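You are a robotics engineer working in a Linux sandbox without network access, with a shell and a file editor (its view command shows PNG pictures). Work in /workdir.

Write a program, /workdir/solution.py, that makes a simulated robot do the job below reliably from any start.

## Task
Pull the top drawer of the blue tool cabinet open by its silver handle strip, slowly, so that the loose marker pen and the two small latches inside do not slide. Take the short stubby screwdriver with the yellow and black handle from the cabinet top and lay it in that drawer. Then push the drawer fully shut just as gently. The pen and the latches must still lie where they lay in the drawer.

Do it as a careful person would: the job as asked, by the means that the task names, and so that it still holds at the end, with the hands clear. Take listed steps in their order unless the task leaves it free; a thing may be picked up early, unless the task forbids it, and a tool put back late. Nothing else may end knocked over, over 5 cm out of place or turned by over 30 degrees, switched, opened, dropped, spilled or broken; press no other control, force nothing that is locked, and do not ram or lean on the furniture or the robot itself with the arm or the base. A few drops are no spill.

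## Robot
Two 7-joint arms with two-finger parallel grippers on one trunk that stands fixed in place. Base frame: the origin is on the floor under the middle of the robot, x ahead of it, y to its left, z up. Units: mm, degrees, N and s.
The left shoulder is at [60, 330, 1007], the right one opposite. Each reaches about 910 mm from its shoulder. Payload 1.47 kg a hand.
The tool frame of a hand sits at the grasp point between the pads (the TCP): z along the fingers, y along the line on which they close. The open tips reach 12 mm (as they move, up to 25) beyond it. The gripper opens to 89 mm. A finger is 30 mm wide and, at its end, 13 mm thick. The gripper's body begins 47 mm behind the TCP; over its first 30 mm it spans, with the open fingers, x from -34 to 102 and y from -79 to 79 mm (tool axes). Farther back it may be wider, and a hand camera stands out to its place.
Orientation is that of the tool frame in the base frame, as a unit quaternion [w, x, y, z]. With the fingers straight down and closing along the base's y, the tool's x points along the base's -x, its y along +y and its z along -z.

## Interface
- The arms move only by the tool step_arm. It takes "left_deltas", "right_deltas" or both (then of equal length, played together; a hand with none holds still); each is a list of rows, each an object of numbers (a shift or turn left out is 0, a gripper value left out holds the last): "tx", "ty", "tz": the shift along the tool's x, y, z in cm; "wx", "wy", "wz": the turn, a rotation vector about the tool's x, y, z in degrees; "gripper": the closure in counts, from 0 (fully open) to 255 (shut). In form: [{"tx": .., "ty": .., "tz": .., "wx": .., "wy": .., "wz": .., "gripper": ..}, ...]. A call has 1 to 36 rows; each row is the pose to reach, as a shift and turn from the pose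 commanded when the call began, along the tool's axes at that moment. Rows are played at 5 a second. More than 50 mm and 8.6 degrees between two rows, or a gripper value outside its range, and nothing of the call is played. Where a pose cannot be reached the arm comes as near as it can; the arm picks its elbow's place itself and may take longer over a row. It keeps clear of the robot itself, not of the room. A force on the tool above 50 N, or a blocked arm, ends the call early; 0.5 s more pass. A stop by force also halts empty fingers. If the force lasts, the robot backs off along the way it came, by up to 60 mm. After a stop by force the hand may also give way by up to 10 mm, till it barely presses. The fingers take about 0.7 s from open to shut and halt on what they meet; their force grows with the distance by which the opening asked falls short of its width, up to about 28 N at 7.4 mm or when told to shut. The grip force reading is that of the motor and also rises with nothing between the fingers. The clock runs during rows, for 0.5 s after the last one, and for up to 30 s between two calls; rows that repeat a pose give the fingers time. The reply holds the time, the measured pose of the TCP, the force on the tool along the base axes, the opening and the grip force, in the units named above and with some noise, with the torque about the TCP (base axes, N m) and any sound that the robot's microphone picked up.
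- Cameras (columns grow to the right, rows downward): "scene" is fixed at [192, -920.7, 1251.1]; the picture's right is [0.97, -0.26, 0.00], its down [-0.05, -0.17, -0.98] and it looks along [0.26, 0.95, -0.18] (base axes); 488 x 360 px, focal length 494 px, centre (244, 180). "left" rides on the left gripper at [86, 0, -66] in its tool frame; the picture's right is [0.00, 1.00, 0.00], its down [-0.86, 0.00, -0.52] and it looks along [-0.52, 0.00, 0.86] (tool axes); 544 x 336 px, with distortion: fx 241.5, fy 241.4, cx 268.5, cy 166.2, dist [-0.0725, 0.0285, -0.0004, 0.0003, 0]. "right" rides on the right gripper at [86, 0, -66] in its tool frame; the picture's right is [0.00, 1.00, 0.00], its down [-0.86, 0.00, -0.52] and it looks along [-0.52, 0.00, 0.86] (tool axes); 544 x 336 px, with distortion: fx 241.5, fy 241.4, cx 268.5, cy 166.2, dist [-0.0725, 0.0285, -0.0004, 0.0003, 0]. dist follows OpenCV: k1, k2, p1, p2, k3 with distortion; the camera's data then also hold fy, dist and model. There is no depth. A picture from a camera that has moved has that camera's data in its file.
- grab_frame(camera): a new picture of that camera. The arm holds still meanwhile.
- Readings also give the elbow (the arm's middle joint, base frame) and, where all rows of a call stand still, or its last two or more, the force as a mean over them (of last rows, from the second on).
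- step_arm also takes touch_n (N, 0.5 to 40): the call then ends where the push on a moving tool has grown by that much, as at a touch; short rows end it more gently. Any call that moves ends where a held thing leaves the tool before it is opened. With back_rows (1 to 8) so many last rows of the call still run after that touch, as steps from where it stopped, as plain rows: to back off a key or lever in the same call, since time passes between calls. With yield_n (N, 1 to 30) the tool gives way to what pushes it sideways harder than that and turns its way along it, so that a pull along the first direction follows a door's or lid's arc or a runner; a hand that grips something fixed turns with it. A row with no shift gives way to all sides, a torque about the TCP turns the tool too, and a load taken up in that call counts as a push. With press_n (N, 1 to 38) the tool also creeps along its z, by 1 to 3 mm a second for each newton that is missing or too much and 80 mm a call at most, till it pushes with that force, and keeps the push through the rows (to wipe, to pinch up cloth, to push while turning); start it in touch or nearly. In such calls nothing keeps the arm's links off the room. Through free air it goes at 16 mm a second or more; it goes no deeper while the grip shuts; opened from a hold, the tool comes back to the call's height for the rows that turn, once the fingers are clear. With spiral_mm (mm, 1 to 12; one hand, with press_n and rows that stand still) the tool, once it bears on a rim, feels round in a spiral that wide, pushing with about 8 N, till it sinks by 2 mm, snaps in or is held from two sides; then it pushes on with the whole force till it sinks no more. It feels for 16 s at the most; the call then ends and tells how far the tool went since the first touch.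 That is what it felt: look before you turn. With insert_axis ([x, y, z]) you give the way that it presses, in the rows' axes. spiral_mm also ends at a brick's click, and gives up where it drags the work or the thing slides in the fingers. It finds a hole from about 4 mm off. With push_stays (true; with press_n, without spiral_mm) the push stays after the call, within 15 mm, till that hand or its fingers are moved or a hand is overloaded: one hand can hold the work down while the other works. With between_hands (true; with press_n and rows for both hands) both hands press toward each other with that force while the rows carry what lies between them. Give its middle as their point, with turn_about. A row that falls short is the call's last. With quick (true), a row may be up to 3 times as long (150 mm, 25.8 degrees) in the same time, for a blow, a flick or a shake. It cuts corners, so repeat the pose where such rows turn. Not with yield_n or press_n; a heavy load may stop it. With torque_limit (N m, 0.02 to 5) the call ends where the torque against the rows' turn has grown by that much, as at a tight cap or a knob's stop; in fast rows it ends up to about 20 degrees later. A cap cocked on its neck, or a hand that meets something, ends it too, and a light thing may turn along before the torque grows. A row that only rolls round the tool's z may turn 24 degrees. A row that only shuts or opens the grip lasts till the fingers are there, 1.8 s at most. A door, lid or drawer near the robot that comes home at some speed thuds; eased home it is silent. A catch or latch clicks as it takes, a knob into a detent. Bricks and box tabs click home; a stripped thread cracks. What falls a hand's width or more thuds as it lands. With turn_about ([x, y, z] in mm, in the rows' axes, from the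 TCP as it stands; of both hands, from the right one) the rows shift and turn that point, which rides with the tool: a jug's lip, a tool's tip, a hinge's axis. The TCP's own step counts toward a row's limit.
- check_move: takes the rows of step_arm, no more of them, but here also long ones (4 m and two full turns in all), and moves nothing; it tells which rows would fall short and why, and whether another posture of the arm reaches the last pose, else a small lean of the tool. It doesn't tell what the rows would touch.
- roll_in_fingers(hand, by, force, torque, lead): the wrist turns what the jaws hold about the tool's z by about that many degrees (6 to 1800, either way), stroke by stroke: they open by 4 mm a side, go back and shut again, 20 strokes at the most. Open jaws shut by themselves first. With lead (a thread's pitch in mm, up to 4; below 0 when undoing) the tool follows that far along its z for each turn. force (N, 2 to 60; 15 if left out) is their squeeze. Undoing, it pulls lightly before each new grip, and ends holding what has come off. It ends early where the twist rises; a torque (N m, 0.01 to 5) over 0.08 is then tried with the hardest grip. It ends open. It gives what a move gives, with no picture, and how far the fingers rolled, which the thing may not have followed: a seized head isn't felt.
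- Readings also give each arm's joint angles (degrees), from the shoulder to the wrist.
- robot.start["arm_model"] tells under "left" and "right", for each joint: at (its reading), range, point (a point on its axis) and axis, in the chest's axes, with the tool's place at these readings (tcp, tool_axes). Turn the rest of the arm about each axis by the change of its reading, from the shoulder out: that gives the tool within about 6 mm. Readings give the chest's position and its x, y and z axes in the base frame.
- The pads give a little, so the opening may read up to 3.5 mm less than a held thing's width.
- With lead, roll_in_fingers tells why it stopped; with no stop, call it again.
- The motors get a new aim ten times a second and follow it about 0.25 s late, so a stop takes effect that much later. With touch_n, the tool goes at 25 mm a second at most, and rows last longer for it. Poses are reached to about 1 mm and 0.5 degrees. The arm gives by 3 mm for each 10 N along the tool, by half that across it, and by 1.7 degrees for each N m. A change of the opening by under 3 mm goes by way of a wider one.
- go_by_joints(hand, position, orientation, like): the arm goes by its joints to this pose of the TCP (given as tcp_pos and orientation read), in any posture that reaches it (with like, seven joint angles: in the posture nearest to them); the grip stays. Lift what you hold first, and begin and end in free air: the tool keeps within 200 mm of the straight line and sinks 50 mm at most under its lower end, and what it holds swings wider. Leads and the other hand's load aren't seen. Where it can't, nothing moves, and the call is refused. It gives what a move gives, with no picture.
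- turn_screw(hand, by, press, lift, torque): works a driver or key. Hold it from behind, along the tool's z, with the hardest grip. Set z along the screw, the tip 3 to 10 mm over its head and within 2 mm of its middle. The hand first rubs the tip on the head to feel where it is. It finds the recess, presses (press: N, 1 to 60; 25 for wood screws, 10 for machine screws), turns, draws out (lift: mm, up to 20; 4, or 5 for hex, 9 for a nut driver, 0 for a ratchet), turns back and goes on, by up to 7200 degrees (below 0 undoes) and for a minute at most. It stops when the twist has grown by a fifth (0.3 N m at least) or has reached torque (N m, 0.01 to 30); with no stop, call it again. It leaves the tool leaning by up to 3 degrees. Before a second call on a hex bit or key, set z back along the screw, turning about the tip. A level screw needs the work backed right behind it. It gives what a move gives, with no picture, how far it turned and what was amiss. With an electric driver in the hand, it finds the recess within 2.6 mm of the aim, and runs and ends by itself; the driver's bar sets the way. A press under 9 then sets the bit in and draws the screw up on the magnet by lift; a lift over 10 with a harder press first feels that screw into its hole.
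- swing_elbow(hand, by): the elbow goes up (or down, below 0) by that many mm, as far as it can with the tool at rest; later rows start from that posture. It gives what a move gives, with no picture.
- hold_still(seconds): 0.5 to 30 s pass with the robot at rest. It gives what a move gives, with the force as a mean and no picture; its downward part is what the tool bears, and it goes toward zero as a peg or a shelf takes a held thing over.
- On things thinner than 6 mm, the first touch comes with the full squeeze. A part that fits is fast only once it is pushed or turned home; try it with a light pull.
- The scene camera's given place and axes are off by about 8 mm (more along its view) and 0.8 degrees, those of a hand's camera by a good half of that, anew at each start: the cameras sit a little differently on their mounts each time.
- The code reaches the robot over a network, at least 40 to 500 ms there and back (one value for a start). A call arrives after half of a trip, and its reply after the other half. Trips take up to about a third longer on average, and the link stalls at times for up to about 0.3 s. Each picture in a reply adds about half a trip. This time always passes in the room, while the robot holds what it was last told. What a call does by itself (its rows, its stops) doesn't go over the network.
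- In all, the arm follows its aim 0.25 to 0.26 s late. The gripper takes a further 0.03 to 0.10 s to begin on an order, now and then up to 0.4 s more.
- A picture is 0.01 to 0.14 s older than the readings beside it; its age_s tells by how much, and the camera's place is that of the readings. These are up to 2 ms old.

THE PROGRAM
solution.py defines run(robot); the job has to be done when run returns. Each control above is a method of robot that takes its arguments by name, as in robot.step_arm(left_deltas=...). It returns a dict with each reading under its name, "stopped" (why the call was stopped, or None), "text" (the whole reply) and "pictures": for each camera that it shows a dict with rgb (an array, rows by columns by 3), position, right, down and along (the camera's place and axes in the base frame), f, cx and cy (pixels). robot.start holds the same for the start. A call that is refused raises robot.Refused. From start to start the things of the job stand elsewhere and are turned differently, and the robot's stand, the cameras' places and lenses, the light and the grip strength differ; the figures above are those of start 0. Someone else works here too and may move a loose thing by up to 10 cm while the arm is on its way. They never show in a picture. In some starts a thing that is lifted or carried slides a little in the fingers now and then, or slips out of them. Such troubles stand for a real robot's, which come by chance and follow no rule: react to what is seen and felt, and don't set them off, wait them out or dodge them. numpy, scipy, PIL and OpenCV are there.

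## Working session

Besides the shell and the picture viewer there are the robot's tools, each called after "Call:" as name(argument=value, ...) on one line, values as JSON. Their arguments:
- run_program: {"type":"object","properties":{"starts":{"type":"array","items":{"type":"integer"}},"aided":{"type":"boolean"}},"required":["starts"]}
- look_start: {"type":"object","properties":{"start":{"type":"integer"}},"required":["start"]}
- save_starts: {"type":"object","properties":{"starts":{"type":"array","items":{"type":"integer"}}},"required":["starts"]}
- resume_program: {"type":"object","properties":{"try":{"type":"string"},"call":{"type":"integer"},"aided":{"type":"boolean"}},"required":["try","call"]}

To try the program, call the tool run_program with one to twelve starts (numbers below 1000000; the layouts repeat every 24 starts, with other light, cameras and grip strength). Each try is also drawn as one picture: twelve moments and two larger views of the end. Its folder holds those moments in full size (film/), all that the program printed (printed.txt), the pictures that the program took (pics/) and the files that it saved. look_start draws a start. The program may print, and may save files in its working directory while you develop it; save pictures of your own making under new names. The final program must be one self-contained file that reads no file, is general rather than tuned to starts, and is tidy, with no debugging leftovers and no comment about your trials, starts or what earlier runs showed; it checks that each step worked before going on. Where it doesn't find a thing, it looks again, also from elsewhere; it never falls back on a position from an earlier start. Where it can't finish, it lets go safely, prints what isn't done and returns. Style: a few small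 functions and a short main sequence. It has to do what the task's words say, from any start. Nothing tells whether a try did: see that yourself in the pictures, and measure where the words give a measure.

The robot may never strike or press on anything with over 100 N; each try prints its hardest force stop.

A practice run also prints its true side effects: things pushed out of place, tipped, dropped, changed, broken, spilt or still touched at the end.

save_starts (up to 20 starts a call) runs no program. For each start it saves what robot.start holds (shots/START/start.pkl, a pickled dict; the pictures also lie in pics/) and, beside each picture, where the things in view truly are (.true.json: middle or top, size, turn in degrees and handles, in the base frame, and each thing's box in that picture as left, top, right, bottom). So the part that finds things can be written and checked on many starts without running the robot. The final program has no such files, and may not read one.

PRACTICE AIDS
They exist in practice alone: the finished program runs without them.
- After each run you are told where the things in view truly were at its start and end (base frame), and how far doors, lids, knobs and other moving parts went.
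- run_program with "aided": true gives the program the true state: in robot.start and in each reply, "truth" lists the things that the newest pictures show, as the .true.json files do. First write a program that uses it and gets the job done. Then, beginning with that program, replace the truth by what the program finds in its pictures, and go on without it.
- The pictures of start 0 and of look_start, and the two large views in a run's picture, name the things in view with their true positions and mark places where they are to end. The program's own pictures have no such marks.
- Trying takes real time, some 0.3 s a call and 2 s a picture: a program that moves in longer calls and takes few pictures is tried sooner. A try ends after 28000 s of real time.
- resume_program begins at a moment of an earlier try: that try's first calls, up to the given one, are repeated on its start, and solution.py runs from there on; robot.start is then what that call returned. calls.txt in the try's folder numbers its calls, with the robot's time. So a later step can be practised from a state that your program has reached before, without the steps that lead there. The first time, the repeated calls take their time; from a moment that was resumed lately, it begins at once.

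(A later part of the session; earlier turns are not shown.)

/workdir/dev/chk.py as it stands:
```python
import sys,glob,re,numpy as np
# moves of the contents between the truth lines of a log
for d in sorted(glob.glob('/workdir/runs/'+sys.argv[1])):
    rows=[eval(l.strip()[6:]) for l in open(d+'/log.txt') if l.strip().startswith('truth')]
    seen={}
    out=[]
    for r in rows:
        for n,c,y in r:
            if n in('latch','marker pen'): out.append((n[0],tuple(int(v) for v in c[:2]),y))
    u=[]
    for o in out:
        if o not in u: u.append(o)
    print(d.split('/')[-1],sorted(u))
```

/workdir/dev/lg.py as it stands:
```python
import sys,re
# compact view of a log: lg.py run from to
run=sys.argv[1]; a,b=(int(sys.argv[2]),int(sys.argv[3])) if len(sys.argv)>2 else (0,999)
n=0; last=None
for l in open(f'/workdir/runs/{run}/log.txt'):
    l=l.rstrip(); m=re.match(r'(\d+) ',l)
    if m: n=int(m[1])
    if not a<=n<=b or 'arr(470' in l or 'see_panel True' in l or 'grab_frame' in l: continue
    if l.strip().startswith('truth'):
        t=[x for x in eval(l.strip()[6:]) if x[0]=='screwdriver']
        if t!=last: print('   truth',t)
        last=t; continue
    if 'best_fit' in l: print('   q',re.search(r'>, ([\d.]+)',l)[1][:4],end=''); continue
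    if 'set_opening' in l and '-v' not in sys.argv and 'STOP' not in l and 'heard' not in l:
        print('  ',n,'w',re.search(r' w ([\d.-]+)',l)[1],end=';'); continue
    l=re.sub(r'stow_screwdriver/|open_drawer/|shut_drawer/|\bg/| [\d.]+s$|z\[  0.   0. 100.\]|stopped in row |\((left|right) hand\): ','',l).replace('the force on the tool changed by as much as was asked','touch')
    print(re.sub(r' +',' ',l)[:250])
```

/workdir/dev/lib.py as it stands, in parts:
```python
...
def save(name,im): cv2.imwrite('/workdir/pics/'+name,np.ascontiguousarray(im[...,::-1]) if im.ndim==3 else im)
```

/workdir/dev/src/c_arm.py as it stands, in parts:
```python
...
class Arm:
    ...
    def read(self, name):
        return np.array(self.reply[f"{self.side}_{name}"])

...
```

Call:
run_program(starts=[53,54,55,56,57,58], aided=true)

```text
start 53: the program ran to its end; ended at 220 s after 73 calls; force stops 0; side effects: none; picture: runs/017_start53/film.png
truly, at the start (base frame, mm): top tool cabinet drawer middle [746.0, 50.0, 872.0], slid to 0.0 (shut 0.0, open 375.0); stubby screwdriver middle [845.0, -39.0, 976.0], turned -74.0 degrees; hex key middle [717.0, 38.0, 962.0], turned -84.0 degrees
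truly, at the end (base frame, mm): top tool cabinet drawer middle [746.0, 50.0, 872.0], slid to 0.0 (shut 0.0, open 375.0); stubby screwdriver middle [740.0, 34.0, 869.0], turned -103.0 degrees; latch middle [680.0, -107.0, 859.0], turned 97.0 degrees; latch middle [827.0, -162.0, 859.0], turned 84.0 degrees
truly, parts that move: top tool cabinet drawer slides from 0 (shut) to 375 (open) mm: 0 at the start, 0 to 239.6 on the way, 0 at the end; second tool cabinet drawer slides from 0 (shut) to 375 (open) mm: 0 at the start, 0 to 0 on the way, 0 at the end; third tool cabinet drawer slides from 0 (shut) to 375 (open) mm: 0 at the start, 0 to 0 on the way, 0 at the end; fourth tool cabinet drawer slides from 0 (shut) to 375 (open) mm: 0 at the start, 0 to 0 on the way, 0 at the end
Done.

start 54: the program ran to its end; ended at 237 s after 85 calls; force stops 0; side effects: none; picture: runs/017_start54/film.png
truly, at the start (base frame, mm): top tool cabinet drawer middle [646.0, -50.0, 872.0], slid to 0.0 (shut 0.0, open 375.0); stubby screwdriver middle [695.0, -5.0, 976.0], turned 109.0 degrees; hex key middle [617.0, -283.0, 962.0], turned -84.0 degrees
truly, at the end (base frame, mm): top tool cabinet drawer middle [646.0, -50.0, 872.0], slid to 0.0 (shut 0.0, open 375.0); stubby screwdriver middle [661.0, -13.0, 868.0], turned 123.0 degrees; latch middle [671.0, -207.0, 859.0], turned -111.0 degrees; latch middle [819.0, -254.0, 859.0], turned -139.0 degrees; marker pen middle [766.0, 171.0, 861.0], turned -127.0 degrees
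truly, parts that move: top tool cabinet drawer slides from 0 (shut) to 375 (open) mm: 0 at the start, 0 to 239.7 on the way, 0 at the end; second tool cabinet drawer slides from 0 (shut) to 375 (open) mm: 0 at the start, 0 to 0 on the way, 0 at the end; third tool cabinet drawer slides from 0 (shut) to 375 (open) mm: 0 at the start, 0 to 0 on the way, 0 at the end; fourth tool cabinet drawer slides from 0 (shut) to 375 (open) mm: 0 at the start, 0 to 0 on the way, 0 at the end
The screwdriver slipped out of the fingers.
The screwdriver slipped out of the fingers.
Done.

start 55: the program ran to its end; ended at 211 s after 75 calls; force stops 0; side effects: none; picture: runs/017_start55/film.png
truly, at the start (base frame, mm): top tool cabinet drawer middle [646.0, -50.0, 872.0], slid to 0.0 (shut 0.0, open 375.0); stubby screwdriver middle [583.0, 82.0, 976.0], turned -151.0 degrees; hex key middle [617.0, -74.0, 962.0], turned -84.0 degrees
truly, at the end (base frame, mm): top tool cabinet drawer middle [646.0, -50.0, 872.0], slid to 0.0 (shut 0.0, open 375.0); stubby screwdriver middle [661.0, -14.0, 869.0], turned -163.0 degrees; latch middle [585.0, -120.0, 859.0], turned -70.0 degrees; latch middle [579.0, -279.0, 859.0], turned 46.0 degrees; marker pen middle [731.0, 146.0, 861.0], turned -171.0 degrees
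truly, parts that move: top tool cabinet drawer slides from 0 (shut) to 375 (open) mm: 0 at the start, 0 to 238.5 on the way, 0 at the end; second tool cabinet drawer slides from 0 (shut) to 375 (open) mm: 0 at the start, 0 to 0 on the way, 0 at the end; third tool cabinet drawer slides from 0 (shut) to 375 (open) mm: 0 at the start, 0 to 0 on the way, 0 at the end; fourth tool cabinet drawer slides from 0 (shut) to 375 (open) mm: 0 at the start, 0 to 0 on the way, 0 at the end
Done.

start 56: the program ran to its end; ended at 217 s after 73 calls; force stops 0; side effects: none; picture: runs/017_start56/film.png
truly, at the start (base frame, mm): top tool cabinet drawer middle [646.0, -50.0, 872.0], slid to 0.0 (shut 0.0, open 375.0); stubby screwdriver middle [764.0, 2.0, 976.0], turned -73.0 degrees; hex key middle [705.0, -110.0, 962.0], turned -84.0 degrees
truly, at the end (base frame, mm): top tool cabinet drawer middle [646.0, -50.0, 872.0], slid to 0.0 (shut 0.0, open 375.0); stubby screwdriver middle [588.0, 51.0, 869.0], turned -117.0 degrees; latch middle [591.0, -165.0, 859.0], turned -98.0 degrees; latch middle [658.0, -316.0, 859.0], turned -144.0 degrees; marker pen middle [713.0, 38.0, 861.0], turned -101.0 degrees
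truly, parts that move: top tool cabinet drawer slides from 0 (shut) to 375 (open) mm: 0 at the start, 0 to 238.1 on the way, 0 at the end; second tool cabinet drawer slides from 0 (shut) to 375 (open) mm: 0 at the start, 0 to 0 on the way, 0 at the end; third tool cabinet drawer slides from 0 (shut) to 375 (open) mm: 0 at the start, 0 to 0 on the way, 0 at the end; fourth tool cabinet drawer slides from 0 (shut) to 375 (open) mm: 0 at the start, 0 to 0 on the way, 0 at the end
Done.

start 57: the program ran to its end; ended at 212 s after 74 calls; force stops 0; side effects: none; picture: runs/017_start57/film.png
truly, at the start (base frame, mm): top tool cabinet drawer middle [646.0, 0.0, 872.0], slid to 0.0 (shut 0.0, open 375.0); stubby screwdriver middle [640.0, 73.0, 976.0], turned 11.0 degrees; hex key middle [617.0, -103.0, 962.0], turned -84.0 degrees
truly, at the end (base frame, mm): top tool cabinet drawer middle [646.0, 0.0, 872.0], slid to -0.0 (shut 0.0, open 375.0); stubby screwdriver middle [657.0, 34.0, 869.0], turned 63.0 degrees; latch middle [656.0, -127.0, 859.0], turned -110.0 degrees; latch middle [742.0, -190.0, 859.0], turned 99.0 degrees; marker pen middle [810.0, 80.0, 861.0], turned 149.0 degrees
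truly, parts that move: top tool cabinet drawer slides from 0 (shut) to 375 (open) mm: 0 at the start, 0 to 238.6 on the way, -0 at the end; second tool cabinet drawer slides from 0 (shut) to 375 (open) mm: 0 at the start, 0 to 0 on the way, 0 at the end; third tool cabinet drawer slides from 0 (shut) to 375 (open) mm: 0 at the start, 0 to 0 on the way, 0 at the end; fourth tool cabinet drawer slides from 0 (shut) to 375 (open) mm: 0 at the start, 0 to 0 on the way, 0 at the end
Done.

start 58: the program ran to its end; ended at 208 s after 74 calls; force stops 0; side effects: none; picture: runs/017_start58/film.png
truly, at the start (base frame, mm): top tool cabinet drawer middle [646.0, -50.0, 872.0], slid to 0.0 (shut 0.0, open 375.0); stubby screwdriver middle [625.0, -56.0, 976.0], turned 176.0 degrees; hex key middle [617.0, -255.0, 962.0], turned -84.0 degrees
truly, at the end (base frame, mm): top tool cabinet drawer middle [646.0, -50.0, 872.0], slid to -0.0 (shut 0.0, open 375.0); stubby screwdriver middle [626.0, -32.0, 869.0], turned -170.0 degrees; latch middle [576.0, -120.0, 859.0], turned 3.0 degrees; latch middle [580.0, -279.0, 859.0], turned 64.0 degrees; marker pen middle [789.0, 100.0, 861.0], turned 48.0 degrees
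truly, parts that move: top tool cabinet drawer slides from 0 (shut) to 375 (open) mm: 0 at the start, 0 to 238.9 on the way, -0 at the end; second tool cabinet drawer slides from 0 (shut) to 375 (open) mm: 0 at the start, 0 to 0 on the way, 0 at the end; third tool cabinet drawer slides from 0 (shut) to 375 (open) mm: 0 at the start, 0 to 0 on the way, 0 at the end; fourth tool cabinet drawer slides from 0 (shut) to 375 (open) mm: 0 at the start, 0 to 0 on the way, 0 at the end
Done.
```

```bash
cd /workdir; python3 dev/chk.py '017*'; python3 dev/lg.py 017_start53 18 60 | cut -c1-260
```

```text
017_start53 [('l', (440, -107), 97.0), ('l', (587, -162), 84.0), ('m', (719, 180), 142.0)]
017_start54 [('l', (431, -207), -111.0), ('l', (580, -254), -139.0), ('m', (526, 171), -127.0)]
017_start55 [('l', (340, -279), 46.0), ('l', (347, -119), -70.0), ('m', (493, 146), -171.0)]
017_start56 [('l', (353, -165), -98.0), ('l', (420, -316), -144.0), ('m', (475, 38), -101.0)]
017_start57 [('l', (417, -127), -110.0), ('l', (503, -190), 99.0), ('m', (571, 80), 149.0)]
017_start58 [('l', (337, -120), 3.0), ('l', (341, -279), 64.0), ('m', (550, 100), 48.0)]
18 t71.8 leave_strip/travel/line r [302.5, 52.0, 918.0] F [0.8, -0.5, 0.1] w 52.3 G 0.0 q [71, 20, 21, 137, -91, 98, 66]
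19 t74.4 rise/travel/line r [301.8, 51.3, 1119.7] F [-0.1, -0.3, -0.1] w 52.3 G 0.1 q [67, -10, 22, 136, -87, 88, 36]
   20 w 88.8; > frame [615.3 46.2] -0.05
 > open_drawer 239.7000834376158
21 t78.1 look_in_drawer/look_at/swing r [383.8, 46.0, 1126.5] F [-0.5, 0.9, -0.2] w 88.8 G 0.0 q [57, -13, 6, 116, -40, 62, 78]
   truth [('screwdriver', [845.0, -39.0, 976.0], -74.0)]
 > see_screwdriver None
23 t81.4 look_at/alone/park/swing r [279.8, -419.6, 1267.5] F [0.0, 0.3, 0.2] w 88.8 G 0.0 q [-23, -31, 0, 93, 0, 118, -2]
24 t84.3 look_on_top/look_at/swing l [666.2, 46.9, 1253.0] F [0.4, 0.4, 0.9] w 88.8 G 0.0 q [29, 13, 3, 73, -28, 56, 40]
   q 0.83 > see_screwdriver <[219. -60.3 960. ] x[ 26. -97. 0.] >
26 t87.8 look_on_top/look_at/swing l [771.3, 13.5, 1124.1] F [-0.3, 0.2, 0.1] w 88.8 G 0.1 q [24, 35, 0, 61, 0, 43, 0]
   q 0.86 > see_screwdriver <[219.4 -57.8 960. ] x[ 27. -96. 0.] >
 > plan_transfer (left, [ 7.9 24.2 -0.5 77.5 48.9 52.5 -82.8], <[208.9 -45.5 996.9] x[ 18. -63. 76.] z[ 41. -65. -64.]>, 68, <[-108.7 31.9 888.9] x[-16. -63. 76.] z[ 3. -77. -64.]>)
28 t95.3 pick/swing l [744.9, 126.0, 1120.0] F [-0.7, 0.1, 0.2] w 88.8 G 0.1 q [6, 24, 2, 78, 48, 52, -82]
29 t97.5 pick/travel/line l [799.0, 39.6, 1035.2] F [0.4, -0.3, 0.8] w 88.8 G 0.0 q [13, 43, 4, 62, 45, 44, -78]
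   q 0.82 > see_screwdriver <[223.2 -57. 960. ] x[ 27. -96. 0.] >
 > displacement <[3.8 0.8 0. ] x[100. 0. 0.] >
   31 w 67.8;32 t101.9 pick/travel/line l [810.1, 31.2, 1025.9] F [-0.2, -1.3, -0.5] w 67.8 G 0.0 q [13, 47, 4, 57, 44, 44, -77]
33 t106.3 pick/line l [827.9, 1.7, 997.1] F [-0.6, 0.5, 0.3] w 67.8 G 0.1 q [16, 57, 4, 45, 42, 45, -73]
   q 0.86 > see_screwdriver <[223.6 -58.1 960. ] x[ 26. -97. 0.] >
 > displacement <[ 0.4 -1.1 0. ] x[100. 0. 0.] >
   35 w 37.3; > pick True
36 t112.9 lay/line l [827.0, 1.5, 1040.0] F [0.5, 0.0, -1.3] w 37.3 G 21.1 q [16, 58, 2, 37, 39, 51, -68]
37 t116.5 lay/line l [685.2, 78.3, 1039.9] F [0.8, 0.0, -0.2] w 37.3 G 20.7 q [1, 32, 10, 76, 48, 69, -106]
38 t120.3 lay/line l [507.6, 77.8, 1038.7] F [-0.1, 0.3, 0.1] w 37.3 G 20.3 q [0, -3, 12, 121, 58, 63, -115]
39 t123.3 lay/line l [505.3, 78.7, 924.3] F [-0.5, -0.2, -0.3] w 37.3 G 20.7 q [1, 6, 13, 128, 66, 53, -130]
40 t127.6 lay/set_down/line l [505.9, 78.3, 889.4] F [-0.9, -0.4, 0.7] w 37.3 G 20.8 q [1, 11, 13, 128, 68, 50, -136] STOP 18 touch; the
   41 w 43.8;   42 w 55.6;43 t133.9 set_down/travel/line l [506.3, 78.5, 929.3] F [0.4, 0.0, 0.0] w 55.6 G 0.1 q [1, 6, 13, 128, 65, 53, -130]
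44 t136.5 rise/travel/line l [505.9, 77.2, 1119.8] F [-0.3, 0.6, -1.2] w 55.6 G 0.1 q [0, -6, 11, 112, 54, 71, -106]
   45 w 88.7;46 t142.5 look_in_drawer/look_at/swing l [383.3, 46.7, 1126.0] F [0.5, -0.4, 0.3] w 88.7 G 0.0 q [46, -30, 8, 131, -34, 56, 67]
   truth [('screwdriver', [500.0, 34.0, 869.0], -103.0)]
   q 0.87 > see_screwdriver <[-113.2 12.8 852. ] x[-27. -96. 0.] >
 > same_contents True
48 t146.0 run/alone/park/swing l [280.1, 420.3, 1267.5] F [0.1, -0.1, -0.3] w 88.7 G 0.1 q [-22, -31, 0, 93, 0, 118, -2]
49 t148.9 grip_strip/swing r [306.4, 46.9, 1119.7] F [0.3, -0.9, -0.2] w 88.8 G 0.2 q [78, -12, 11, 138, -89, 88, 36]
50 t152.3 grip_strip/travel/line r [307.5, 46.9, 915.9] F [0.0, 0.3, -1.0] w 88.8 G 0.1 q [77, 18, 13, 139, -92, 94, 67]
   51 w 0.0;52 t156.9 grip_strip/line r [316.9, 47.4, 916.2] F [-0.7, 0.1, 0.0] w 0.0 G 13.6 q [76, 18, 13, 139, -94, 93, 67] STOP 9 touch; the
53 t158.7 grip_strip/travel/line r [312.1, 46.2, 916.3] F [-1.3, 1.0, -0.2] w 0.0 G 13.9 q [76, 18, 13, 139, -92, 93, 66]
   54 w 52.4;55 t163.3 grip_strip/line r [342.8, 46.0, 916.1] F [-0.1, -0.8, 0.7] w 52.4 G 0.0 q [74, 18, 11, 138, -97, 91, 66]
   56 w 29.0;   57 w 23.4; > grip_strip -273.3775707172808
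58 t174.7 slide_drawer/line r [411.2, 46.1, 916.1] F [-5.1, -2.7, 2.1] w 23.4 G 21.5 q [68, 20, 6, 136, -106, 86, 66]
59 t182.3 slide_drawer/line r [486.6, 45.9, 915.9] F [-4.9, -1.9, 2.8] w 23.4 G 21.3 q [61, 24, 1, 130, -115, 79, 66]
60 t189.4 slide_drawer/line r [558.0, 45.9, 916.1] F [-5.2, -2.0, 3.5] w 23.4 G 21.4 q [56, 29, -2, 121, -122, 73, 65]
```

```bash
cd /workdir; python3 dev/lg.py 017_start54 22 75 | cut -c1-260
```

```text
   truth [('screwdriver', [695.0, -5.0, 976.0], 109.0)]
 > see_screwdriver None
23 t81.2 look_at/alone/park/swing l [279.5, 420.2, 1266.7] F [0.0, 0.8, -0.5] w 88.9 G 0.0 q [-23, -31, 0, 93, 0, 118, -2]
24 t83.3 look_on_top/look_at/swing r [619.9, -51.1, 1256.1] F [0.2, 0.0, -0.6] w 88.9 G 0.0 q [28, 12, 6, 68, -22, 70, 36]
   q 0.85 > see_screwdriver <[184.6 30.9 960. ] x[-34. 94. 0.] >
26 t85.7 look_on_top/look_at/swing r [665.1, -37.8, 1129.3] F [-0.7, 1.2, -0.3] w 88.9 G 0.0 q [22, 16, 4, 83, -2, 50, 1]
   q 0.80 > see_screwdriver <[182.9 27.6 960. ] x[-33. 94. 0.] >
 > plan_transfer (left, [ 17.2 26.6 -0.5 64.9 25.5 71.6 -58.6], <[180.8 33.8 994.4] x[ 29. -82. 50.] z[ 16. -47. -87.]>, 68, <[-107. 38.5 886.4] x[ 6. -86. 50.] z[ 4. -50. -87.]>)
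28 t92.7 alone/park/swing r [279.2, -420.7, 1267.2] F [-0.4, -0.5, -0.2] w 88.9 G 0.0 q [-22, -31, 0, 93, 0, 118, -2]
29 t94.7 pick/swing l [672.8, 49.9, 1119.0] F [0.3, 0.4, 0.7] w 88.9 G 0.1 q [16, 27, 2, 64, 24, 72, -58]
30 t96.4 pick/travel/line l [686.3, 10.5, 1048.5] F [-0.1, -0.2, 0.2] w 88.9 G 0.0 q [21, 31, 0, 70, 26, 61, -60]
   q 0.87 > see_screwdriver <[183.3 23.6 960. ] x[-33. 94. 0.] >
 > displacement <[ 0.4 -4.1 0. ] x[100. 0. 0.] >
   32 w 67.8;33 t100.5 pick/travel/line l [689.2, -1.3, 1033.0] F [-0.5, 0.4, -0.6] w 67.8 G 0.0 q [22, 33, 0, 70, 26, 60, -59]
34 t104.6 pick/line l [697.9, -21.8, 993.4] F [0.2, 0.7, 0.1] w 67.8 G 0.0 q [23, 38, 1, 68, 26, 56, -59]
   q 0.84 > see_screwdriver <[182.8 23.6 960. ] x[-31. 95. 0.] >
 > displacement <[-0.6 0. 0. ] x[100. 0. 0.] >
   36 w 36.6; > pick True
37 t110.7 lay/line l [697.6, -22.3, 1038.0] F [0.7, 0.5, 0.3] w 0.0 G 19.1 q [22, 38, 1, 61, 24, 62, -56] STOP 6 the held thing left the tool; the commanded pose is now the
38 t112.6 rise/travel/line l [682.1, 20.8, 1119.9] F [0.6, -0.5, 0.4] w 0.0 G 19.8 q [19, 32, 1, 57, 24, 73, -55]
   39 w 88.3;40 t118.1 look_in_drawer/look_at/swing l [283.2, -50.7, 1125.4] F [-0.3, 0.0, -0.2] w 88.3 G 0.0 q [67, -18, 10, 120, -39, 72, 87]
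   truth [('screwdriver', [690.0, 6.0, 976.0], 114.0)]
 > see_screwdriver None
42 t121.1 look_on_top/look_at/swing l [664.4, -5.4, 1129.7] F [-0.6, 0.4, -0.1] w 88.3 G 0.1 q [28, 20, 2, 77, -1, 52, 0]
   q 0.87 > see_screwdriver <[184.9 32.3 960. ] x[-46. 89. 0.] >
 > plan_transfer (left, [ 19. 21.3 -0.8 73.5 23.1 64.8 -50.8], <[181.9 38.1 994.4] x[ 40. -77. 50.] z[ 23. -44. -87.]>, 68, <[-86.9 20.8 886.4] x[ 58. -64. 50.] z[ 34. -37. -87.]>)
44 t127.9 pick/swing l [664.3, 50.1, 1119.6] F [0.9, -0.1, -1.7] w 88.3 G 0.0 q [17, 21, 2, 74, 22, 64, -50]
45 t129.6 pick/travel/line l [685.4, 13.3, 1047.6] F [-0.5, -0.5, 0.0] w 88.3 G 0.1 q [19, 28, 3, 75, 22, 55, -50]
   q 0.86 > see_screwdriver <[181.9 33. 960. ] x[-44. 90. 0.] >
 > displacement <[-2.9 0.7 0. ] x[100. 0. 0.] >
   47 w 67.5;48 t133.7 pick/travel/line l [683.6, 7.6, 1032.8] F [0.5, -0.4, 0.3] w 67.5 G 0.1 q [20, 28, 3, 78, 22, 53, -50]
49 t138.0 pick/line l [694.6, -13.1, 993.7] F [0.1, -0.4, 0.1] w 67.5 G 0.1 q [21, 33, 4, 76, 22, 49, -50]
   q 0.83 > see_screwdriver <[180.7 35. 960. ] x[-45. 89. 0.] >
 > displacement <[-1.2 2. 0. ] x[100. 0. 0.] >
   51 w 36.3; > pick True
52 t144.3 lay/line l [694.8, -13.9, 1039.4] F [0.3, -0.4, -1.0] w 35.5 G 22.2 q [21, 33, 4, 70, 20, 55, -47]
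53 t147.1 lay/line l [585.6, -29.5, 1040.0] F [-0.3, 0.7, -1.5] w 35.5 G 22.4 q [32, 11, 1, 103, 12, 38, -23]
54 t150.6 lay/line l [428.9, -30.3, 1041.5] F [0.6, 0.5, -0.4] w 35.5 G 22.8 q [40, -13, 3, 130, 5, 33, -8]
55 t153.4 lay/line l [429.0, -30.5, 919.4] F [-1.0, -0.5, -0.8] w 0.2 G 17.3 q [41, -2, 4, 140, 9, 12, -11] STOP 11 the held thing left the tool; the commanded pose is now the heard: thud
56 t155.9 rise/travel/line l [429.5, -30.9, 1120.1] F [0.4, 0.1, 0.4] w 0.2 G 17.5 q [39, -15, 4, 118, 5, 46, -7]
   57 w 88.7;58 t160.5 look_in_drawer/look_at/swing l [283.4, -51.1, 1125.9] F [0.6, 1.4, -0.5] w 88.7 G 0.1 q [65, -18, 11, 120, -39, 72, 87]
   truth [('screwdriver', [421.0, -13.0, 868.0], 123.0)]
   q 0.83 > see_screwdriver <[-78.7 15.8 852. ] x[-61. 79. 0.] >
 > same_contents True
60 t163.6 grip_strip/swing l [201.6, -91.2, 1120.1] F [-0.2, 0.6, -0.3] w 88.7 G 0.1 q [77, -30, 16, 152, -104, 58, 39]
61 t167.0 grip_strip/travel/line l [203.3, -90.6, 915.6] F [-0.3, -0.8, 0.6] w 88.7 G 0.1 q [75, 7, 25, 156, -116, 85, 73]
   62 w 0.0;63 t171.4 grip_strip/line l [213.3, -91.4, 916.6] F [-0.8, -0.3, -0.5] w 0.0 G 17.3 q [74, 7, 24, 156, -117, 84, 73] STOP 10 touch; the
64 t173.1 grip_strip/travel/line l [209.2, -91.2, 915.3] F [-0.1, 0.5, -0.3] w 0.0 G 17.1 q [74, 8, 25, 156, -116, 86, 73]
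   65 w 52.4;66 t177.5 grip_strip/line l [238.1, -90.9, 915.5] F [-0.3, 0.4, -0.4] w 52.0 G 0.0 q [71, 7, 22, 156, -122, 83, 74]
   67 w 29.3;   68 w 23.9; > grip_strip -273.31039134788455
69 t188.6 slide_drawer/line l [306.3, -90.9, 916.0] F [-4.6, 1.6, 1.2] w 23.9 G 23.7 q [63, 8, 15, 155, -137, 78, 76]
70 t196.1 slide_drawer/line l [381.4, -91.0, 916.1] F [-4.6, -1.8, 0.5] w 23.9 G 23.6 q [56, 11, 8, 149, -150, 73, 79]
71 t203.3 slide_drawer/line l [454.0, -91.3, 916.1] F [-5.4, -0.1, 1.3] w 23.9 G 23.8 q [50, 16, 4, 141, -161, 68, 82]
72 t209.0 slide_drawer/line l [476.5, -91.3, 916.2] F [6.5, -5.9, 0.0] w 23.9 G 23.6 q [48, 17, 3, 138, -162, 67, 82]
73 t210.7 run/line l [477.0, -91.2, 916.2] F [3.2, -4.8, 1.4] w 23.9 G 23.3 q [48, 17, 3, 138, -162, 67, 82]
74 t212.4 run/line l [477.2, -91.0, 916.2] F [1.8, -5.5, -0.8] w 23.9 G 23.1 q [48, 17, 3, 138, -163, 67, 82] heard: click
75 t214.1 run/line l [477.9, -91.2, 916.2] F [-1.2, -2.5, 1.0] w 23.9 G 23.1 q [48, 18, 3, 138, -163, 67, 82]
```

View /workdir/runs/017_start54/film.png

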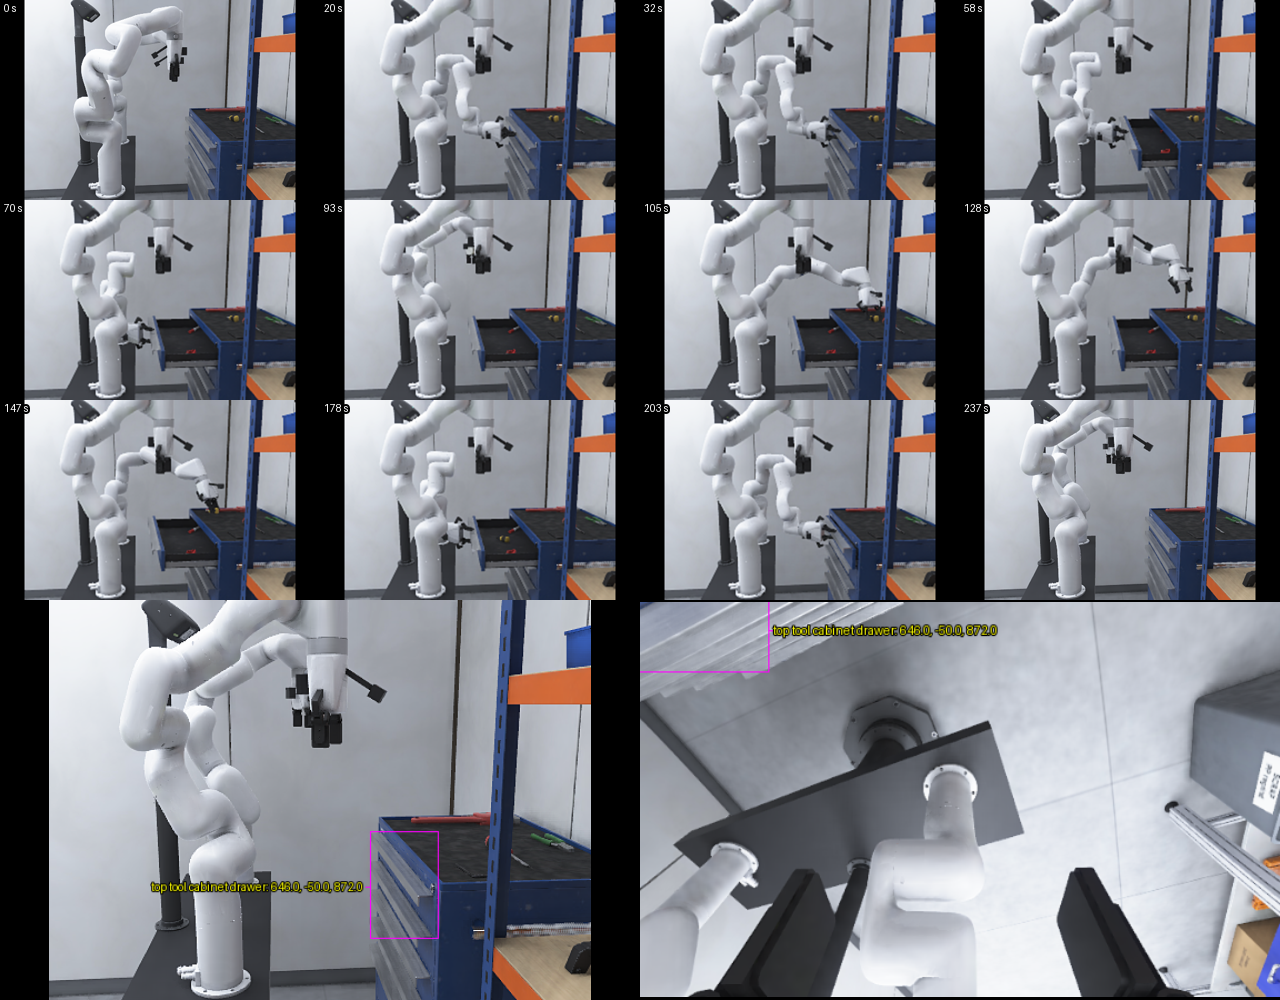

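```bash
cd /workdir; cat > dev/slips.py <<'E'
import glob,re,sys
for d in sorted(glob.glob('/workdir/runs/0*_start*')):
    try: L=open(d+'/log.txt').read().split('\n')
    except: continue
    if int(d.split('/')[-1][:3])<int(sys.argv[1]): continue
    cur=None
    for l in L:
        if '> plan_transfer' in l:
            m=re.search(r'<\[([^\]]*)\] x\[([^\]]*)\] z\[([^\]]*)\]>',l)
            if cur: print(cur)
            cur=d.split('/')[-1]+' z'+m.group(1).split()[2]+' zz'+m.group(3).split()[2]+' : '
        elif cur and ('pick/set_opening' in l or 'lay/' in l or 'set_down/line' in l):
            w=re.search(r' w ([\d.]+)',l)
            if w and ('lay/line' in l or 'set_down/line' in l or float(w.group(1))<45 and 'pick' in l):
                z=re.search(r'\[([^\]]*)\]',l).group(1).split(',')[2]
                cur+=f"{w.group(1)}"+(f'(LEFT z{z})' if 'left the tool' in l else '')+(' THUD' if 'thud' in l else '')+' '
    if cur: print(cur)
E
python3 dev/slips.py 9
```

```text
011_start1 z986.1 zz-100. : 
011_start1 z986.1 zz-100. : 38.7 0.0(LEFT z 1037.8) 
011_start1 z990.1 zz-99. : 36.5 36.5 36.5 36.5 36.5 36.5 
011_start4 z986.1 zz-100. : 36.1 36.1 36.1 36.1 36.1 36.1 
012_start12 z996.9 zz-64. : 35.3 35.3 35.3 35.3 35.3 35.3 
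012_start14 z993.8 zz-94. : 
012_start2 z993.8 zz-94. : 35.6 35.6 0.0(LEFT z 1040.8) 
012_start2 z993.8 zz-94. : 35.8 35.8 35.8 35.8 35.8 35.8 
012_start23 z994.1 zz-77. : 
012_start23 z994.1 zz-77. : 
012_start23 z994.1 zz-77. : 
012_start23 z994.1 zz-77. : 
012_start23 z998.3 zz-86. : 34.5 34.5 34.5 34.5 34.5 34.5 
012_start3 z994.4 zz-87. : 37.3 37.3 37.3 37.3 37.3 37.3 
012_start5 z995. zz-50. : 38.9 38.4 38.4 38.4 37.5 37.5 
012_start8 z994.1 zz-77. : 34.7 0.0(LEFT z 1039.8) 
012_start8 z994.1 zz-77. : 35.6 0.1(LEFT z 1039.8) 
012_start8 z994.1 zz-77. : 35.3 35.3 34.7 0.0(LEFT z 1039.3) THUD 
013_start0 z993.8 zz-94. : 
013_start0 z998.3 zz-86. : 36.6 36.6 36.6 36.6 36.6 36.6 
013_start10 z993.8 zz-94. : 35.4 35.4 35.4 35.4 35.4 35.4 
013_start11 z990.1 zz-100. : 36.0 36.0 36.0 36.0 36.0 36.0 
013_start13 z993.8 zz-94. : 
013_start13 z994.4 zz-87. : 36.2 36.2 36.2 36.2 36.2 36.2 
013_start14 z993.8 zz-94. : 34.6 34.6 34.6 34.6 34.6 34.6 
013_start15 z992.4 zz-98. : 35.7 0.0(LEFT z 1041.4) 
013_start15 z992.4 zz-98. : 36.1 36.1 36.1 36.1 36.1 36.1 
013_start16 z990.1 zz-100. : 36.0 36.0 36.0 36.0 36.0 36.0 
013_start17 z990.1 zz-100. : 36.6 36.6 36.6 36.1 36.2 35.9 
013_start18 z993. zz-64. : 35.6 0.0(LEFT z 1039.1) 
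013_start18 z994.1 zz-77. : 36.0 36.0 36.0 35.7 35.7 35.7 
013_start6 z994.4 zz-87. : 36.1 36.1 36.1 36.1 36.1 35.8 
013_start7 z992.4 zz-98. : 
013_start7 z992.4 zz-98. : 
013_start7 z993.8 zz-94. : 32.6 32.6 32.6 32.6 32.6 32.6 
013_start9 z992.4 zz-98. : 35.3 35.3 34.6 34.6 34.6 34.6 
014_start14 z993.8 zz-94. : 34.8 34.8 34.8 34.8 34.8 34.8 
014_start19 z993.8 zz-94. : 
014_start19 z992.4 zz-98. : 36.1 36.1 0.0(LEFT z 1038.5) 
014_start19 z992.4 zz-98. : 36.4 36.4 36.4 36.4 36.4 36.4 
014_start20 z994.4 zz-87. : 37.0 37.0 37.0 37.0 37.0 37.0 
014_start21 z993.8 zz-94. : 36.2 36.2 36.2 36.2 36.2 36.2 
014_start22 z994.4 zz-87. : 35.6 35.6 35.6 35.6 35.6 35.6 
014_start24 z993.8 zz-94. : 35.6 35.6 35.6 35.6 35.6 35.6 
014_start26 z993.8 zz-94. : 35.9 35.9 35.9 35.9 35.9 35.9 
014_start29 z995. zz-50. : 39.8 0.0(LEFT z 1039.4) 
014_start29 z995. zz-50. : 41.4 0.0(LEFT z 1039.2) 
014_start29 z1000.5 zz-48. : 34.7 34.7 34.7 34.7 33.7 33.7 
014_start32 z994.1 zz-77. : 35.6 35.6 35.6 35.6 35.6 35.6 
014_start36 z996.9 zz-64. : 36.0 36.0 0.0(LEFT z 1040.1) 
014_start36 z990.1 zz-100. : 37.1 37.1 37.1 37.1 37.1 37.1 
014_start42 z993. zz-64. : 35.6 35.6 35.6 35.6 35.6 35.6 
014_start47 z994.1 zz-77. : 35.7 35.7 35.7 35.7 35.7 35.7 
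015_start31 z992.4 zz-98. : 35.7 35.7 35.2 35.2 35.2 35.2 
015_start35 z990.1 zz-100. : 35.8 35.8 35.8 35.8 35.8 
015_start38 z993.8 zz-94. : 35.1 35.1 35.1 35.1 35.1 35.1 
016_start38 z993.8 zz-94. : 34.9 34.9 34.9 34.9 34.9 34.9 
016_start48 z993.8 zz-94. : 35.7 35.7 35.7 35.7 35.7 35.7 
016_start53 z996.9 zz-64. : 
017_start53 z996.9 zz-64. : 37.3 37.3 37.3 37.3 37.3 37.3 
017_start54 z994.4 zz-87. : 36.6 0.0(LEFT z 1038.0) 
017_start54 z994.4 zz-87. : 36.3 35.5 35.5 35.5 0.2(LEFT z 919.4) THUD 
017_start55 z992.4 zz-98. : 36.1 36.1 36.1 36.1 36.1 36.1 
017_start56 z993. zz-64. : 35.7 35.7 35.7 35.7 35.7 35.7 
017_start57 z992.4 zz-98. : 37.3 36.8 36.8 36.8 36.8 36.8 
017_start58 z993.8 zz-94. : 35.8 35.8 35.8 35.8 35.8 35.8 
```

```bash
cd /workdir; cat > dev/slides.py <<'E'
import glob,re,sys
for d in sorted(glob.glob('/workdir/runs/0*_start*')):
    try: L=open(d+'/log.txt').read().split('\n')
    except: continue
    if int(d.split('/')[-1][:3])<int(sys.argv[1]): continue
    ws=[];zp=None;pl=None;zz=None;laid=False
    for l in L:
        if '> plan_transfer' in l:
            m=re.findall(r'<\[([^\]]*)\] x\[([^\]]*)\] z\[([^\]]*)\]>',l); zz=m[0][2].split()[2]; ws=[]
        m=re.search(r'\[([^\]]*)\] F \[([^\]]*)\] w ([\d.]+)',l)
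        if not m: continue
        z=float(m.group(1).split(',')[2]); w=float(m.group(3))
        if 'pick/line' in l: zp=z
        if 'pick/set_opening' in l and w<45 or 'lay/line' in l: ws.append(w)
        if 'set_down/line' in l and zp:
            print(d.split('/')[-1],'zz',zz,'early by %.1f'%(z-(zp-108)),'dw %.1f'%(ws[0]-w), 'touch' if 'touch' in l else 'NOTOUCH')
E
python3 dev/slides.py 9
```

```text
011_start1 zz -99. early by 0.5 dw 0.0 NOTOUCH
011_start4 zz -100. early by 0.3 dw 0.0 NOTOUCH
012_start12 zz -64. early by 0.0 dw 0.0 NOTOUCH
012_start2 zz -94. early by 0.2 dw 0.0 NOTOUCH
012_start23 zz -86. early by 0.2 dw 0.0 NOTOUCH
012_start3 zz -87. early by 0.5 dw 0.0 NOTOUCH
012_start5 zz -50. early by 0.6 dw 1.4 NOTOUCH
013_start0 zz -86. early by 0.4 dw 0.0 NOTOUCH
013_start10 zz -94. early by -0.1 dw 0.0 NOTOUCH
013_start11 zz -100. early by 0.2 dw 0.0 NOTOUCH
013_start13 zz -87. early by 0.2 dw 0.0 NOTOUCH
013_start14 zz -94. early by 0.5 dw 0.0 NOTOUCH
013_start15 zz -98. early by 0.2 dw 0.0 NOTOUCH
013_start16 zz -100. early by 0.4 dw 0.0 NOTOUCH
013_start17 zz -100. early by 0.4 dw 0.7 NOTOUCH
013_start18 zz -77. early by 0.5 dw 0.3 NOTOUCH
013_start6 zz -87. early by 0.3 dw 0.3 NOTOUCH
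013_start7 zz -94. early by 0.3 dw 0.0 NOTOUCH
013_start9 zz -98. early by 0.8 dw 0.7 NOTOUCH
014_start14 zz -94. early by 0.5 dw 0.0 NOTOUCH
014_start19 zz -98. early by 0.3 dw 0.0 NOTOUCH
014_start20 zz -87. early by 0.0 dw 0.0 NOTOUCH
014_start21 zz -94. early by 0.5 dw 0.0 NOTOUCH
014_start22 zz -87. early by 0.7 dw 0.0 NOTOUCH
014_start24 zz -94. early by 0.4 dw 0.0 NOTOUCH
014_start26 zz -94. early by -0.3 dw 0.0 NOTOUCH
014_start29 zz -48. early by 0.5 dw 1.0 NOTOUCH
014_start32 zz -77. early by 0.4 dw 0.0 NOTOUCH
014_start36 zz -100. early by 0.0 dw 0.0 NOTOUCH
014_start42 zz -64. early by 0.3 dw 0.0 NOTOUCH
014_start47 zz -77. early by 0.4 dw 0.0 NOTOUCH
015_start31 zz -98. early by -0.1 dw 0.5 NOTOUCH
015_start35 zz -100. early by 0.4 dw 0.0 NOTOUCH
015_start38 zz -94. early by -0.1 dw 0.0 NOTOUCH
016_start38 zz -94. early by 0.4 dw 0.0 NOTOUCH
016_start48 zz -94. early by 0.5 dw 0.0 NOTOUCH
017_start53 zz -64. early by 0.3 dw 0.0 NOTOUCH
017_start55 zz -98. early by 1.0 dw 0.0 NOTOUCH
017_start56 zz -64. early by 0.2 dw 0.0 NOTOUCH
017_start57 zz -98. early by 0.3 dw 0.5 NOTOUCH
017_start58 zz -94. early by 0.0 dw 0.0 NOTOUCH
```

```bash
cd /workdir; grep -n "lay/\|truth\|pick/line\|pick/set" runs/012_start8/log.txt | cut -c1-230; ls runs/017_start54/pics | head -40
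```

```text
1:      truth [('inet drawer', [646.0, -50.0, 872.0], 0.0), ('screwdriver', [764.0, 2.0, 976.0], -73.0)]
31:22 stow_screwdriver/look_in_drawer/look_at/look grab_frame ['stopped', 'text', 'taken', 'truth', 'pictures']
32:      truth [('inet drawer', [408.0, -50.0, 872.0], 237.9), ('screwdriver', [764.0, 2.0, 976.0], -73.0), ('latch', [353.0, -165.0, 859.0], -98.0), ('latch', [421.0, -316.0, 859.0], -144.0), ('marker pen', [475.0, 38.0, 861.0], 
36:24 stow_screwdriver/look_on_top/look_at/look grab_frame ['stopped', 'text', 'taken', 'truth', 'pictures']
37:      truth [('inet drawer', [408.0, -50.0, 872.0], 237.9), ('screwdriver', [764.0, 2.0, 976.0], -73.0), ('latch', [353.0, -165.0, 859.0], -98.0), ('marker pen', [475.0, 38.0, 861.0], -101.0)]
41:26 stow_screwdriver/look_on_top/look_at/look grab_frame ['stopped', 'text', 'taken', 'truth', 'pictures']
42:      truth [('inet drawer', [408.0, -50.0, 872.0], 237.9), ('screwdriver', [764.0, 2.0, 976.0], -73.0), ('latch', [421.0, -316.0, 859.0], -144.0)]
50:29 pick/g/displacement/look grab_frame ['stopped', 'text', 'taken', 'truth', 'pictures']
51:      truth [('inet drawer', [408.0, -50.0, 872.0], 237.9), ('screwdriver', [764.0, 2.0, 976.0], -73.0)]
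55:30 t100.9 g/pick/set_opening l [746.7, 63.9, 1039.3] F [-0.3, -0.6, -0.9] w 58.4 q [11, 39, 2, 61, 38, 63, -73]  
57:32 t107.4 g/pick/line l [752.9, 24.1, 993.1] F [-0.3, 0.4, 0.1] w 58.4 q [14, 44, 3, 60, 37, 57, -72]  
59:      truth [('inet drawer', [408.0, -50.0, 872.0], 237.9), ('screwdriver', [764.0, 2.0, 976.0], -73.0)]
63:34 t112.5 g/pick/set_opening l [753.0, 24.4, 993.5] F [0.0, -0.3, -0.1] w 34.7 q [14, 44, 3, 60, 37, 57, -72]  
65:35 t115.0 stow_screwdriver/lay/line l [754.1, 25.5, 1039.8] F [-0.2, 0.6, -1.2] w 0.0 q [14, 45, 3, 53, 35, 63, -68] STOP stopped in row 6 (left hand): the held thing left the tool; the commanded pose is now the  
67:37 t119.2 stow_screwdriver/lay/set_opening l [735.1, 87.9, 1119.4] F [-0.2, -0.5, -0.1] w 88.8 q [8, 37, 3, 52, 34, 73, -67]  
70:      truth [('inet drawer', [408.0, -50.0, 872.0], 237.9), ('screwdriver', [772.0, 8.0, 976.0], -66.0), ('latch', [353.0, -165.0, 859.0], -98.0), ('latch', [421.0, -316.0, 859.0], -144.0), ('marker pen', [475.0, 38.0, 861.0], 
75:      truth [('inet drawer', [408.0, -50.0, 872.0], 237.9), ('screwdriver', [772.0, 8.0, 976.0], -66.0), ('latch', [421.0, -316.0, 859.0], -144.0)]
84:      truth [('inet drawer', [408.0, -50.0, 872.0], 237.9), ('screwdriver', [772.0, 8.0, 976.0], -66.0)]
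88:45 t137.4 g/pick/set_opening l [744.0, 70.1, 1040.3] F [0.0, -0.4, -0.3] w 49.8 q [11, 35, 4, 69, 36, 56, -69]  
90:47 t143.7 g/pick/line l [756.1, 33.9, 994.2] F [0.1, 0.7, -0.2] w 49.8 q [13, 41, 4, 67, 36, 51, -68]  
92:      truth [('inet drawer', [408.0, -50.0, 872.0], 237.9), ('screwdriver', [772.0, 8.0, 976.0], -66.0)]
96:49 t148.2 g/pick/set_opening l [756.8, 33.6, 995.2] F [1.4, 1.9, 2.8] w 35.6 q [14, 41, 4, 67, 36, 50, -68]  
98:50 t150.8 stow_screwdriver/lay/line l [757.9, 32.0, 1039.8] F [0.1, 0.4, 0.0] w 0.1 q [14, 41, 4, 60, 33, 56, -63] STOP stopped in row 6 (left hand): the held thing left the tool; the commanded pose is now the  
100:52 t155.0 stow_screwdriver/lay/set_opening l [733.0, 92.3, 1117.0] F [-0.1, 0.1, -1.0] w 88.7 q [8, 31, 4, 62, 33, 65, -64]  
103:      truth [('inet drawer', [408.0, -50.0, 872.0], 237.9), ('screwdriver', [777.0, 6.0, 976.0], -60.0), ('latch', [353.0, -165.0, 859.0], -98.0), ('latch', [421.0, -316.0, 859.0], -144.0), ('marker pen', [475.0, 38.0, 861.0],
108:      truth [('inet drawer', [408.0, -50.0, 872.0], 237.9), ('screwdriver', [777.0, 6.0, 976.0], -60.0)]
117:      truth [('inet drawer', [408.0, -50.0, 872.0], 237.9), ('screwdriver', [777.0, 6.0, 976.0], -60.0)]
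121:60 t174.7 g/pick/set_opening l [745.2, 61.3, 1038.7] F [-0.7, 0.6, 0.2] w 49.7 q [12, 32, 4, 74, 34, 48, -62]  
123:62 t181.2 g/pick/line l [761.3, 25.4, 995.4] F [0.0, -0.8, -0.8] w 49.7 q [15, 40, 5, 69, 33, 45, -60]  
125:      truth [('inet drawer', [408.0, -50.0, 872.0], 237.9), ('screwdriver', [777.0, 6.0, 976.0], -60.0)]
129:64 t185.7 g/pick/set_opening l [761.2, 25.4, 995.6] F [0.6, 0.0, 0.3] w 35.3 q [16, 40, 2, 68, 35, 46, -61]  
131:65 t187.9 stow_screwdriver/lay/line l [760.4, 26.0, 1038.8] F [-0.1, -0.2, -1.0] w 35.3 q [16, 39, 2, 64, 33, 51, -57]  
132:66 t195.4 stow_screwdriver/lay/line l [587.8, 146.5, 1040.2] F [0.0, 0.1, 0.3] w 34.7 q [67, 47, -61, 65, 0, 98, 103]  
133:67 t198.9 stow_screwdriver/lay/line l [414.7, 146.8, 1039.3] F [0.4, 0.2, 0.3] w 0.0 q [116, 20, -82, 104, -14, 95, 123] STOP stopped in row 13 (left hand): the held thing left the tool; the commanded pose is now the heard: th
135:69 t202.9 stow_screwdriver/lay/set_opening l [413.9, 144.8, 1120.9] F [0.6, 0.4, 0.4] w 88.7 q [114, 20, -83, 91, -15, 107, 117]  
138:      truth [('inet drawer', [408.0, -50.0, 872.0], 237.9), ('screwdriver', [421.0, 173.0, 862.0], 77.0), ('latch', [353.0, -165.0, 859.0], -98.0), ('latch', [421.0, -316.0, 859.0], -144.0), ('marker pen', [475.0, 38.0, 861.0]
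000_left.json
000_left.png
000_right.json
000_right.png
000_scene.json
000_scene.png
033_left.json
033_left.png
037_right.json
037_right.png
039_right.json
039_right.png
044_left.json
044_left.png
050_left.json
050_left.png
058_left.json
058_left.png
060_left.json
060_left.png
064_left.json
064_left.png
069_left.json
069_left.png
080_left.json
080_left.png
```

```bash
cd /workdir; cat > dev/slides2.py <<'E'
import glob,re,sys,numpy as np
for d in sorted(glob.glob('/workdir/runs/0*_start*')):
    try: L=open(d+'/log.txt').read().split('\n')
    except: continue
    if int(d.split('/')[-1][:3])<int(sys.argv[1]): continue
    ws=[];pp=None;tr=None;want=None
    for l in L:
        m=re.search(r"'screwdriver', \[([^\]]*)\], ([-\d.]+)",l)
        if m:
            tr=(np.array(eval(m.group(1))),float(m.group(2)))
            if want is not None:
                def rel(t,p):
                    a=np.radians(t[1]); v=(t[0]-p)[:2]; return np.array([v@[np.cos(a),np.sin(a)],v@[-np.sin(a),np.cos(a)]])
                print(d.split('/')[-1],'zz',zz,'dw %.1f'%dw,'rel at pick',rel(t0,pp).round(1),'change',(rel(tr,want)-rel(t0,pp)).round(1)); want=None
        if '> plan_transfer' in l:
            m=re.findall(r'<\[([^\]]*)\] x\[([^\]]*)\] z\[([^\]]*)\]>',l); zz=m[0][2].split()[2]; ws=[]
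        m=re.search(r'\[([^\]]*)\] F \[([^\]]*)\] w ([\d.]+)',l)
        if not m: continue
        p=np.array(eval(m.group(1))); w=float(m.group(3))
        if 'pick/set_opening' in l and w<45: pp=p; t0=tr
        if 'pick/set_opening' in l and w<45 or 'lay/line' in l: ws.append(w)
        if 'set_down/line' in l and pp is not None: want=p; dw=ws[0]-w
E
python3 dev/slides2.py 9
```

```text
011_start1 zz -99. dw 0.0 rel at pick [21.5 -2.5] change [0.3 0.4]
011_start4 zz -100. dw 0.0 rel at pick [12.4  1.6] change [ 0.3 -0.1]
012_start12 zz -64. dw 0.0 rel at pick [ 8.5 -0.1] change [-0.4  0.2]
012_start2 zz -94. dw 0.0 rel at pick [26.9  0.1] change [ 0.7 -0.9]
012_start23 zz -86. dw 0.0 rel at pick [31.2 -4.5] change [0.  1.6]
012_start3 zz -87. dw 0.0 rel at pick [14.3 -6.6] change [1.  5.2]
012_start5 zz -50. dw 1.4 rel at pick [31.5  0.9] change [-0.3  2.2]
013_start0 zz -86. dw 0.0 rel at pick [20.7  1.4] change [0.6 2.9]
013_start10 zz -94. dw 0.0 rel at pick [18.4  1.8] change [0.2 0.3]
013_start11 zz -100. dw 0.0 rel at pick [25.3  4.7] change [ 0.5 -3.3]
013_start13 zz -87. dw 0.0 rel at pick [16.3 -2.6] change [0.2 2.1]
013_start14 zz -94. dw 0.0 rel at pick [15.3  2.3] change [ 1.2 -0.5]
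013_start15 zz -98. dw 0.0 rel at pick [21.9  2.6] change [ 0.7 -2.8]
013_start16 zz -100. dw 0.0 rel at pick [16.9 -1.9] change [0.9 1.6]
013_start17 zz -100. dw 0.7 rel at pick [29.1  3.5] change [ 0.1 -2.9]
013_start18 zz -77. dw 0.3 rel at pick [39.   0.8] change [-1.3  1.6]
013_start6 zz -87. dw 0.3 rel at pick [23.2  1.2] change [ 0.3 -0.8]
013_start7 zz -94. dw 0.0 rel at pick [20.7 -0.1] change [-0.6 -0.1]
013_start9 zz -98. dw 0.7 rel at pick [19.9  1.7] change [ 0.9 -1.2]
014_start14 zz -94. dw 0.0 rel at pick [14.3  2.2] change [ 1.1 -1. ]
014_start19 zz -98. dw 0.0 rel at pick [30.3  3.1] change [ 0.8 -3.3]
014_start20 zz -87. dw 0.0 rel at pick [17.6 -4.9] change [1.5 3.9]
014_start21 zz -94. dw 0.0 rel at pick [19.9 -1.8] change [0.2 1.5]
014_start22 zz -87. dw 0.0 rel at pick [18.6  4.3] change [ 0.8 -2.9]
014_start24 zz -94. dw 0.0 rel at pick [26.  -0.1] change [ 0.3 -0.2]
014_start26 zz -94. dw 0.0 rel at pick [28.8  3.4] change [ 0.2 -2.2]
014_start29 zz -48. dw 1.0 rel at pick [9.7 6.1] change [-1.1  2.7]
014_start32 zz -77. dw 0.0 rel at pick [33.7 -0.2] change [0.3 0.6]
014_start36 zz -100. dw 0.0 rel at pick [23.3 -7.6] change [2.4 6.7]
014_start42 zz -64. dw 0.0 rel at pick [36.4  4.8] change [ 0.7 -4.1]
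014_start47 zz -77. dw 0.0 rel at pick [38.5  0.6] change [-0.9 -0.5]
015_start31 zz -98. dw 0.5 rel at pick [18.6  2.7] change [-0.1 -1.2]
015_start38 zz -94. dw 0.0 rel at pick [19.   6.8] change [ 2.2 -8.2]
016_start38 zz -94. dw 0.0 rel at pick [19.8  6.5] change [ 1.5 -9.2]
016_start48 zz -94. dw 0.0 rel at pick [26.5  0.2] change [ 0.1 -0.3]
017_start53 zz -64. dw 0.0 rel at pick [44.   5.2] change [ 0.5 -0.9]
017_start55 zz -98. dw 0.0 rel at pick [21.7  3.7] change [ 1.1 -2.5]
017_start56 zz -64. dw 0.0 rel at pick [35.4  1.2] change [ 0.6 -1.2]
017_start57 zz -98. dw 0.5 rel at pick [20.9 -7.1] change [1.6 7. ]
017_start58 zz -94. dw 0.0 rel at pick [18.5 -1.2] change [0.2 1.3]
```

```bash
cd /workdir; python3 - <<'E'
from PIL import Image
import glob
fs=['runs/017_start54/pics/%s_left.png'%n for n in ('044','050','064','069')]
W=Image.new('RGB',(1088,672))
for i,f in enumerate(fs): W.paste(Image.open(f).convert('RGB'),((i%2)*544,(i//2)*336))
W.save('/tmp/m.png')
E
```

```text
(no output)
```

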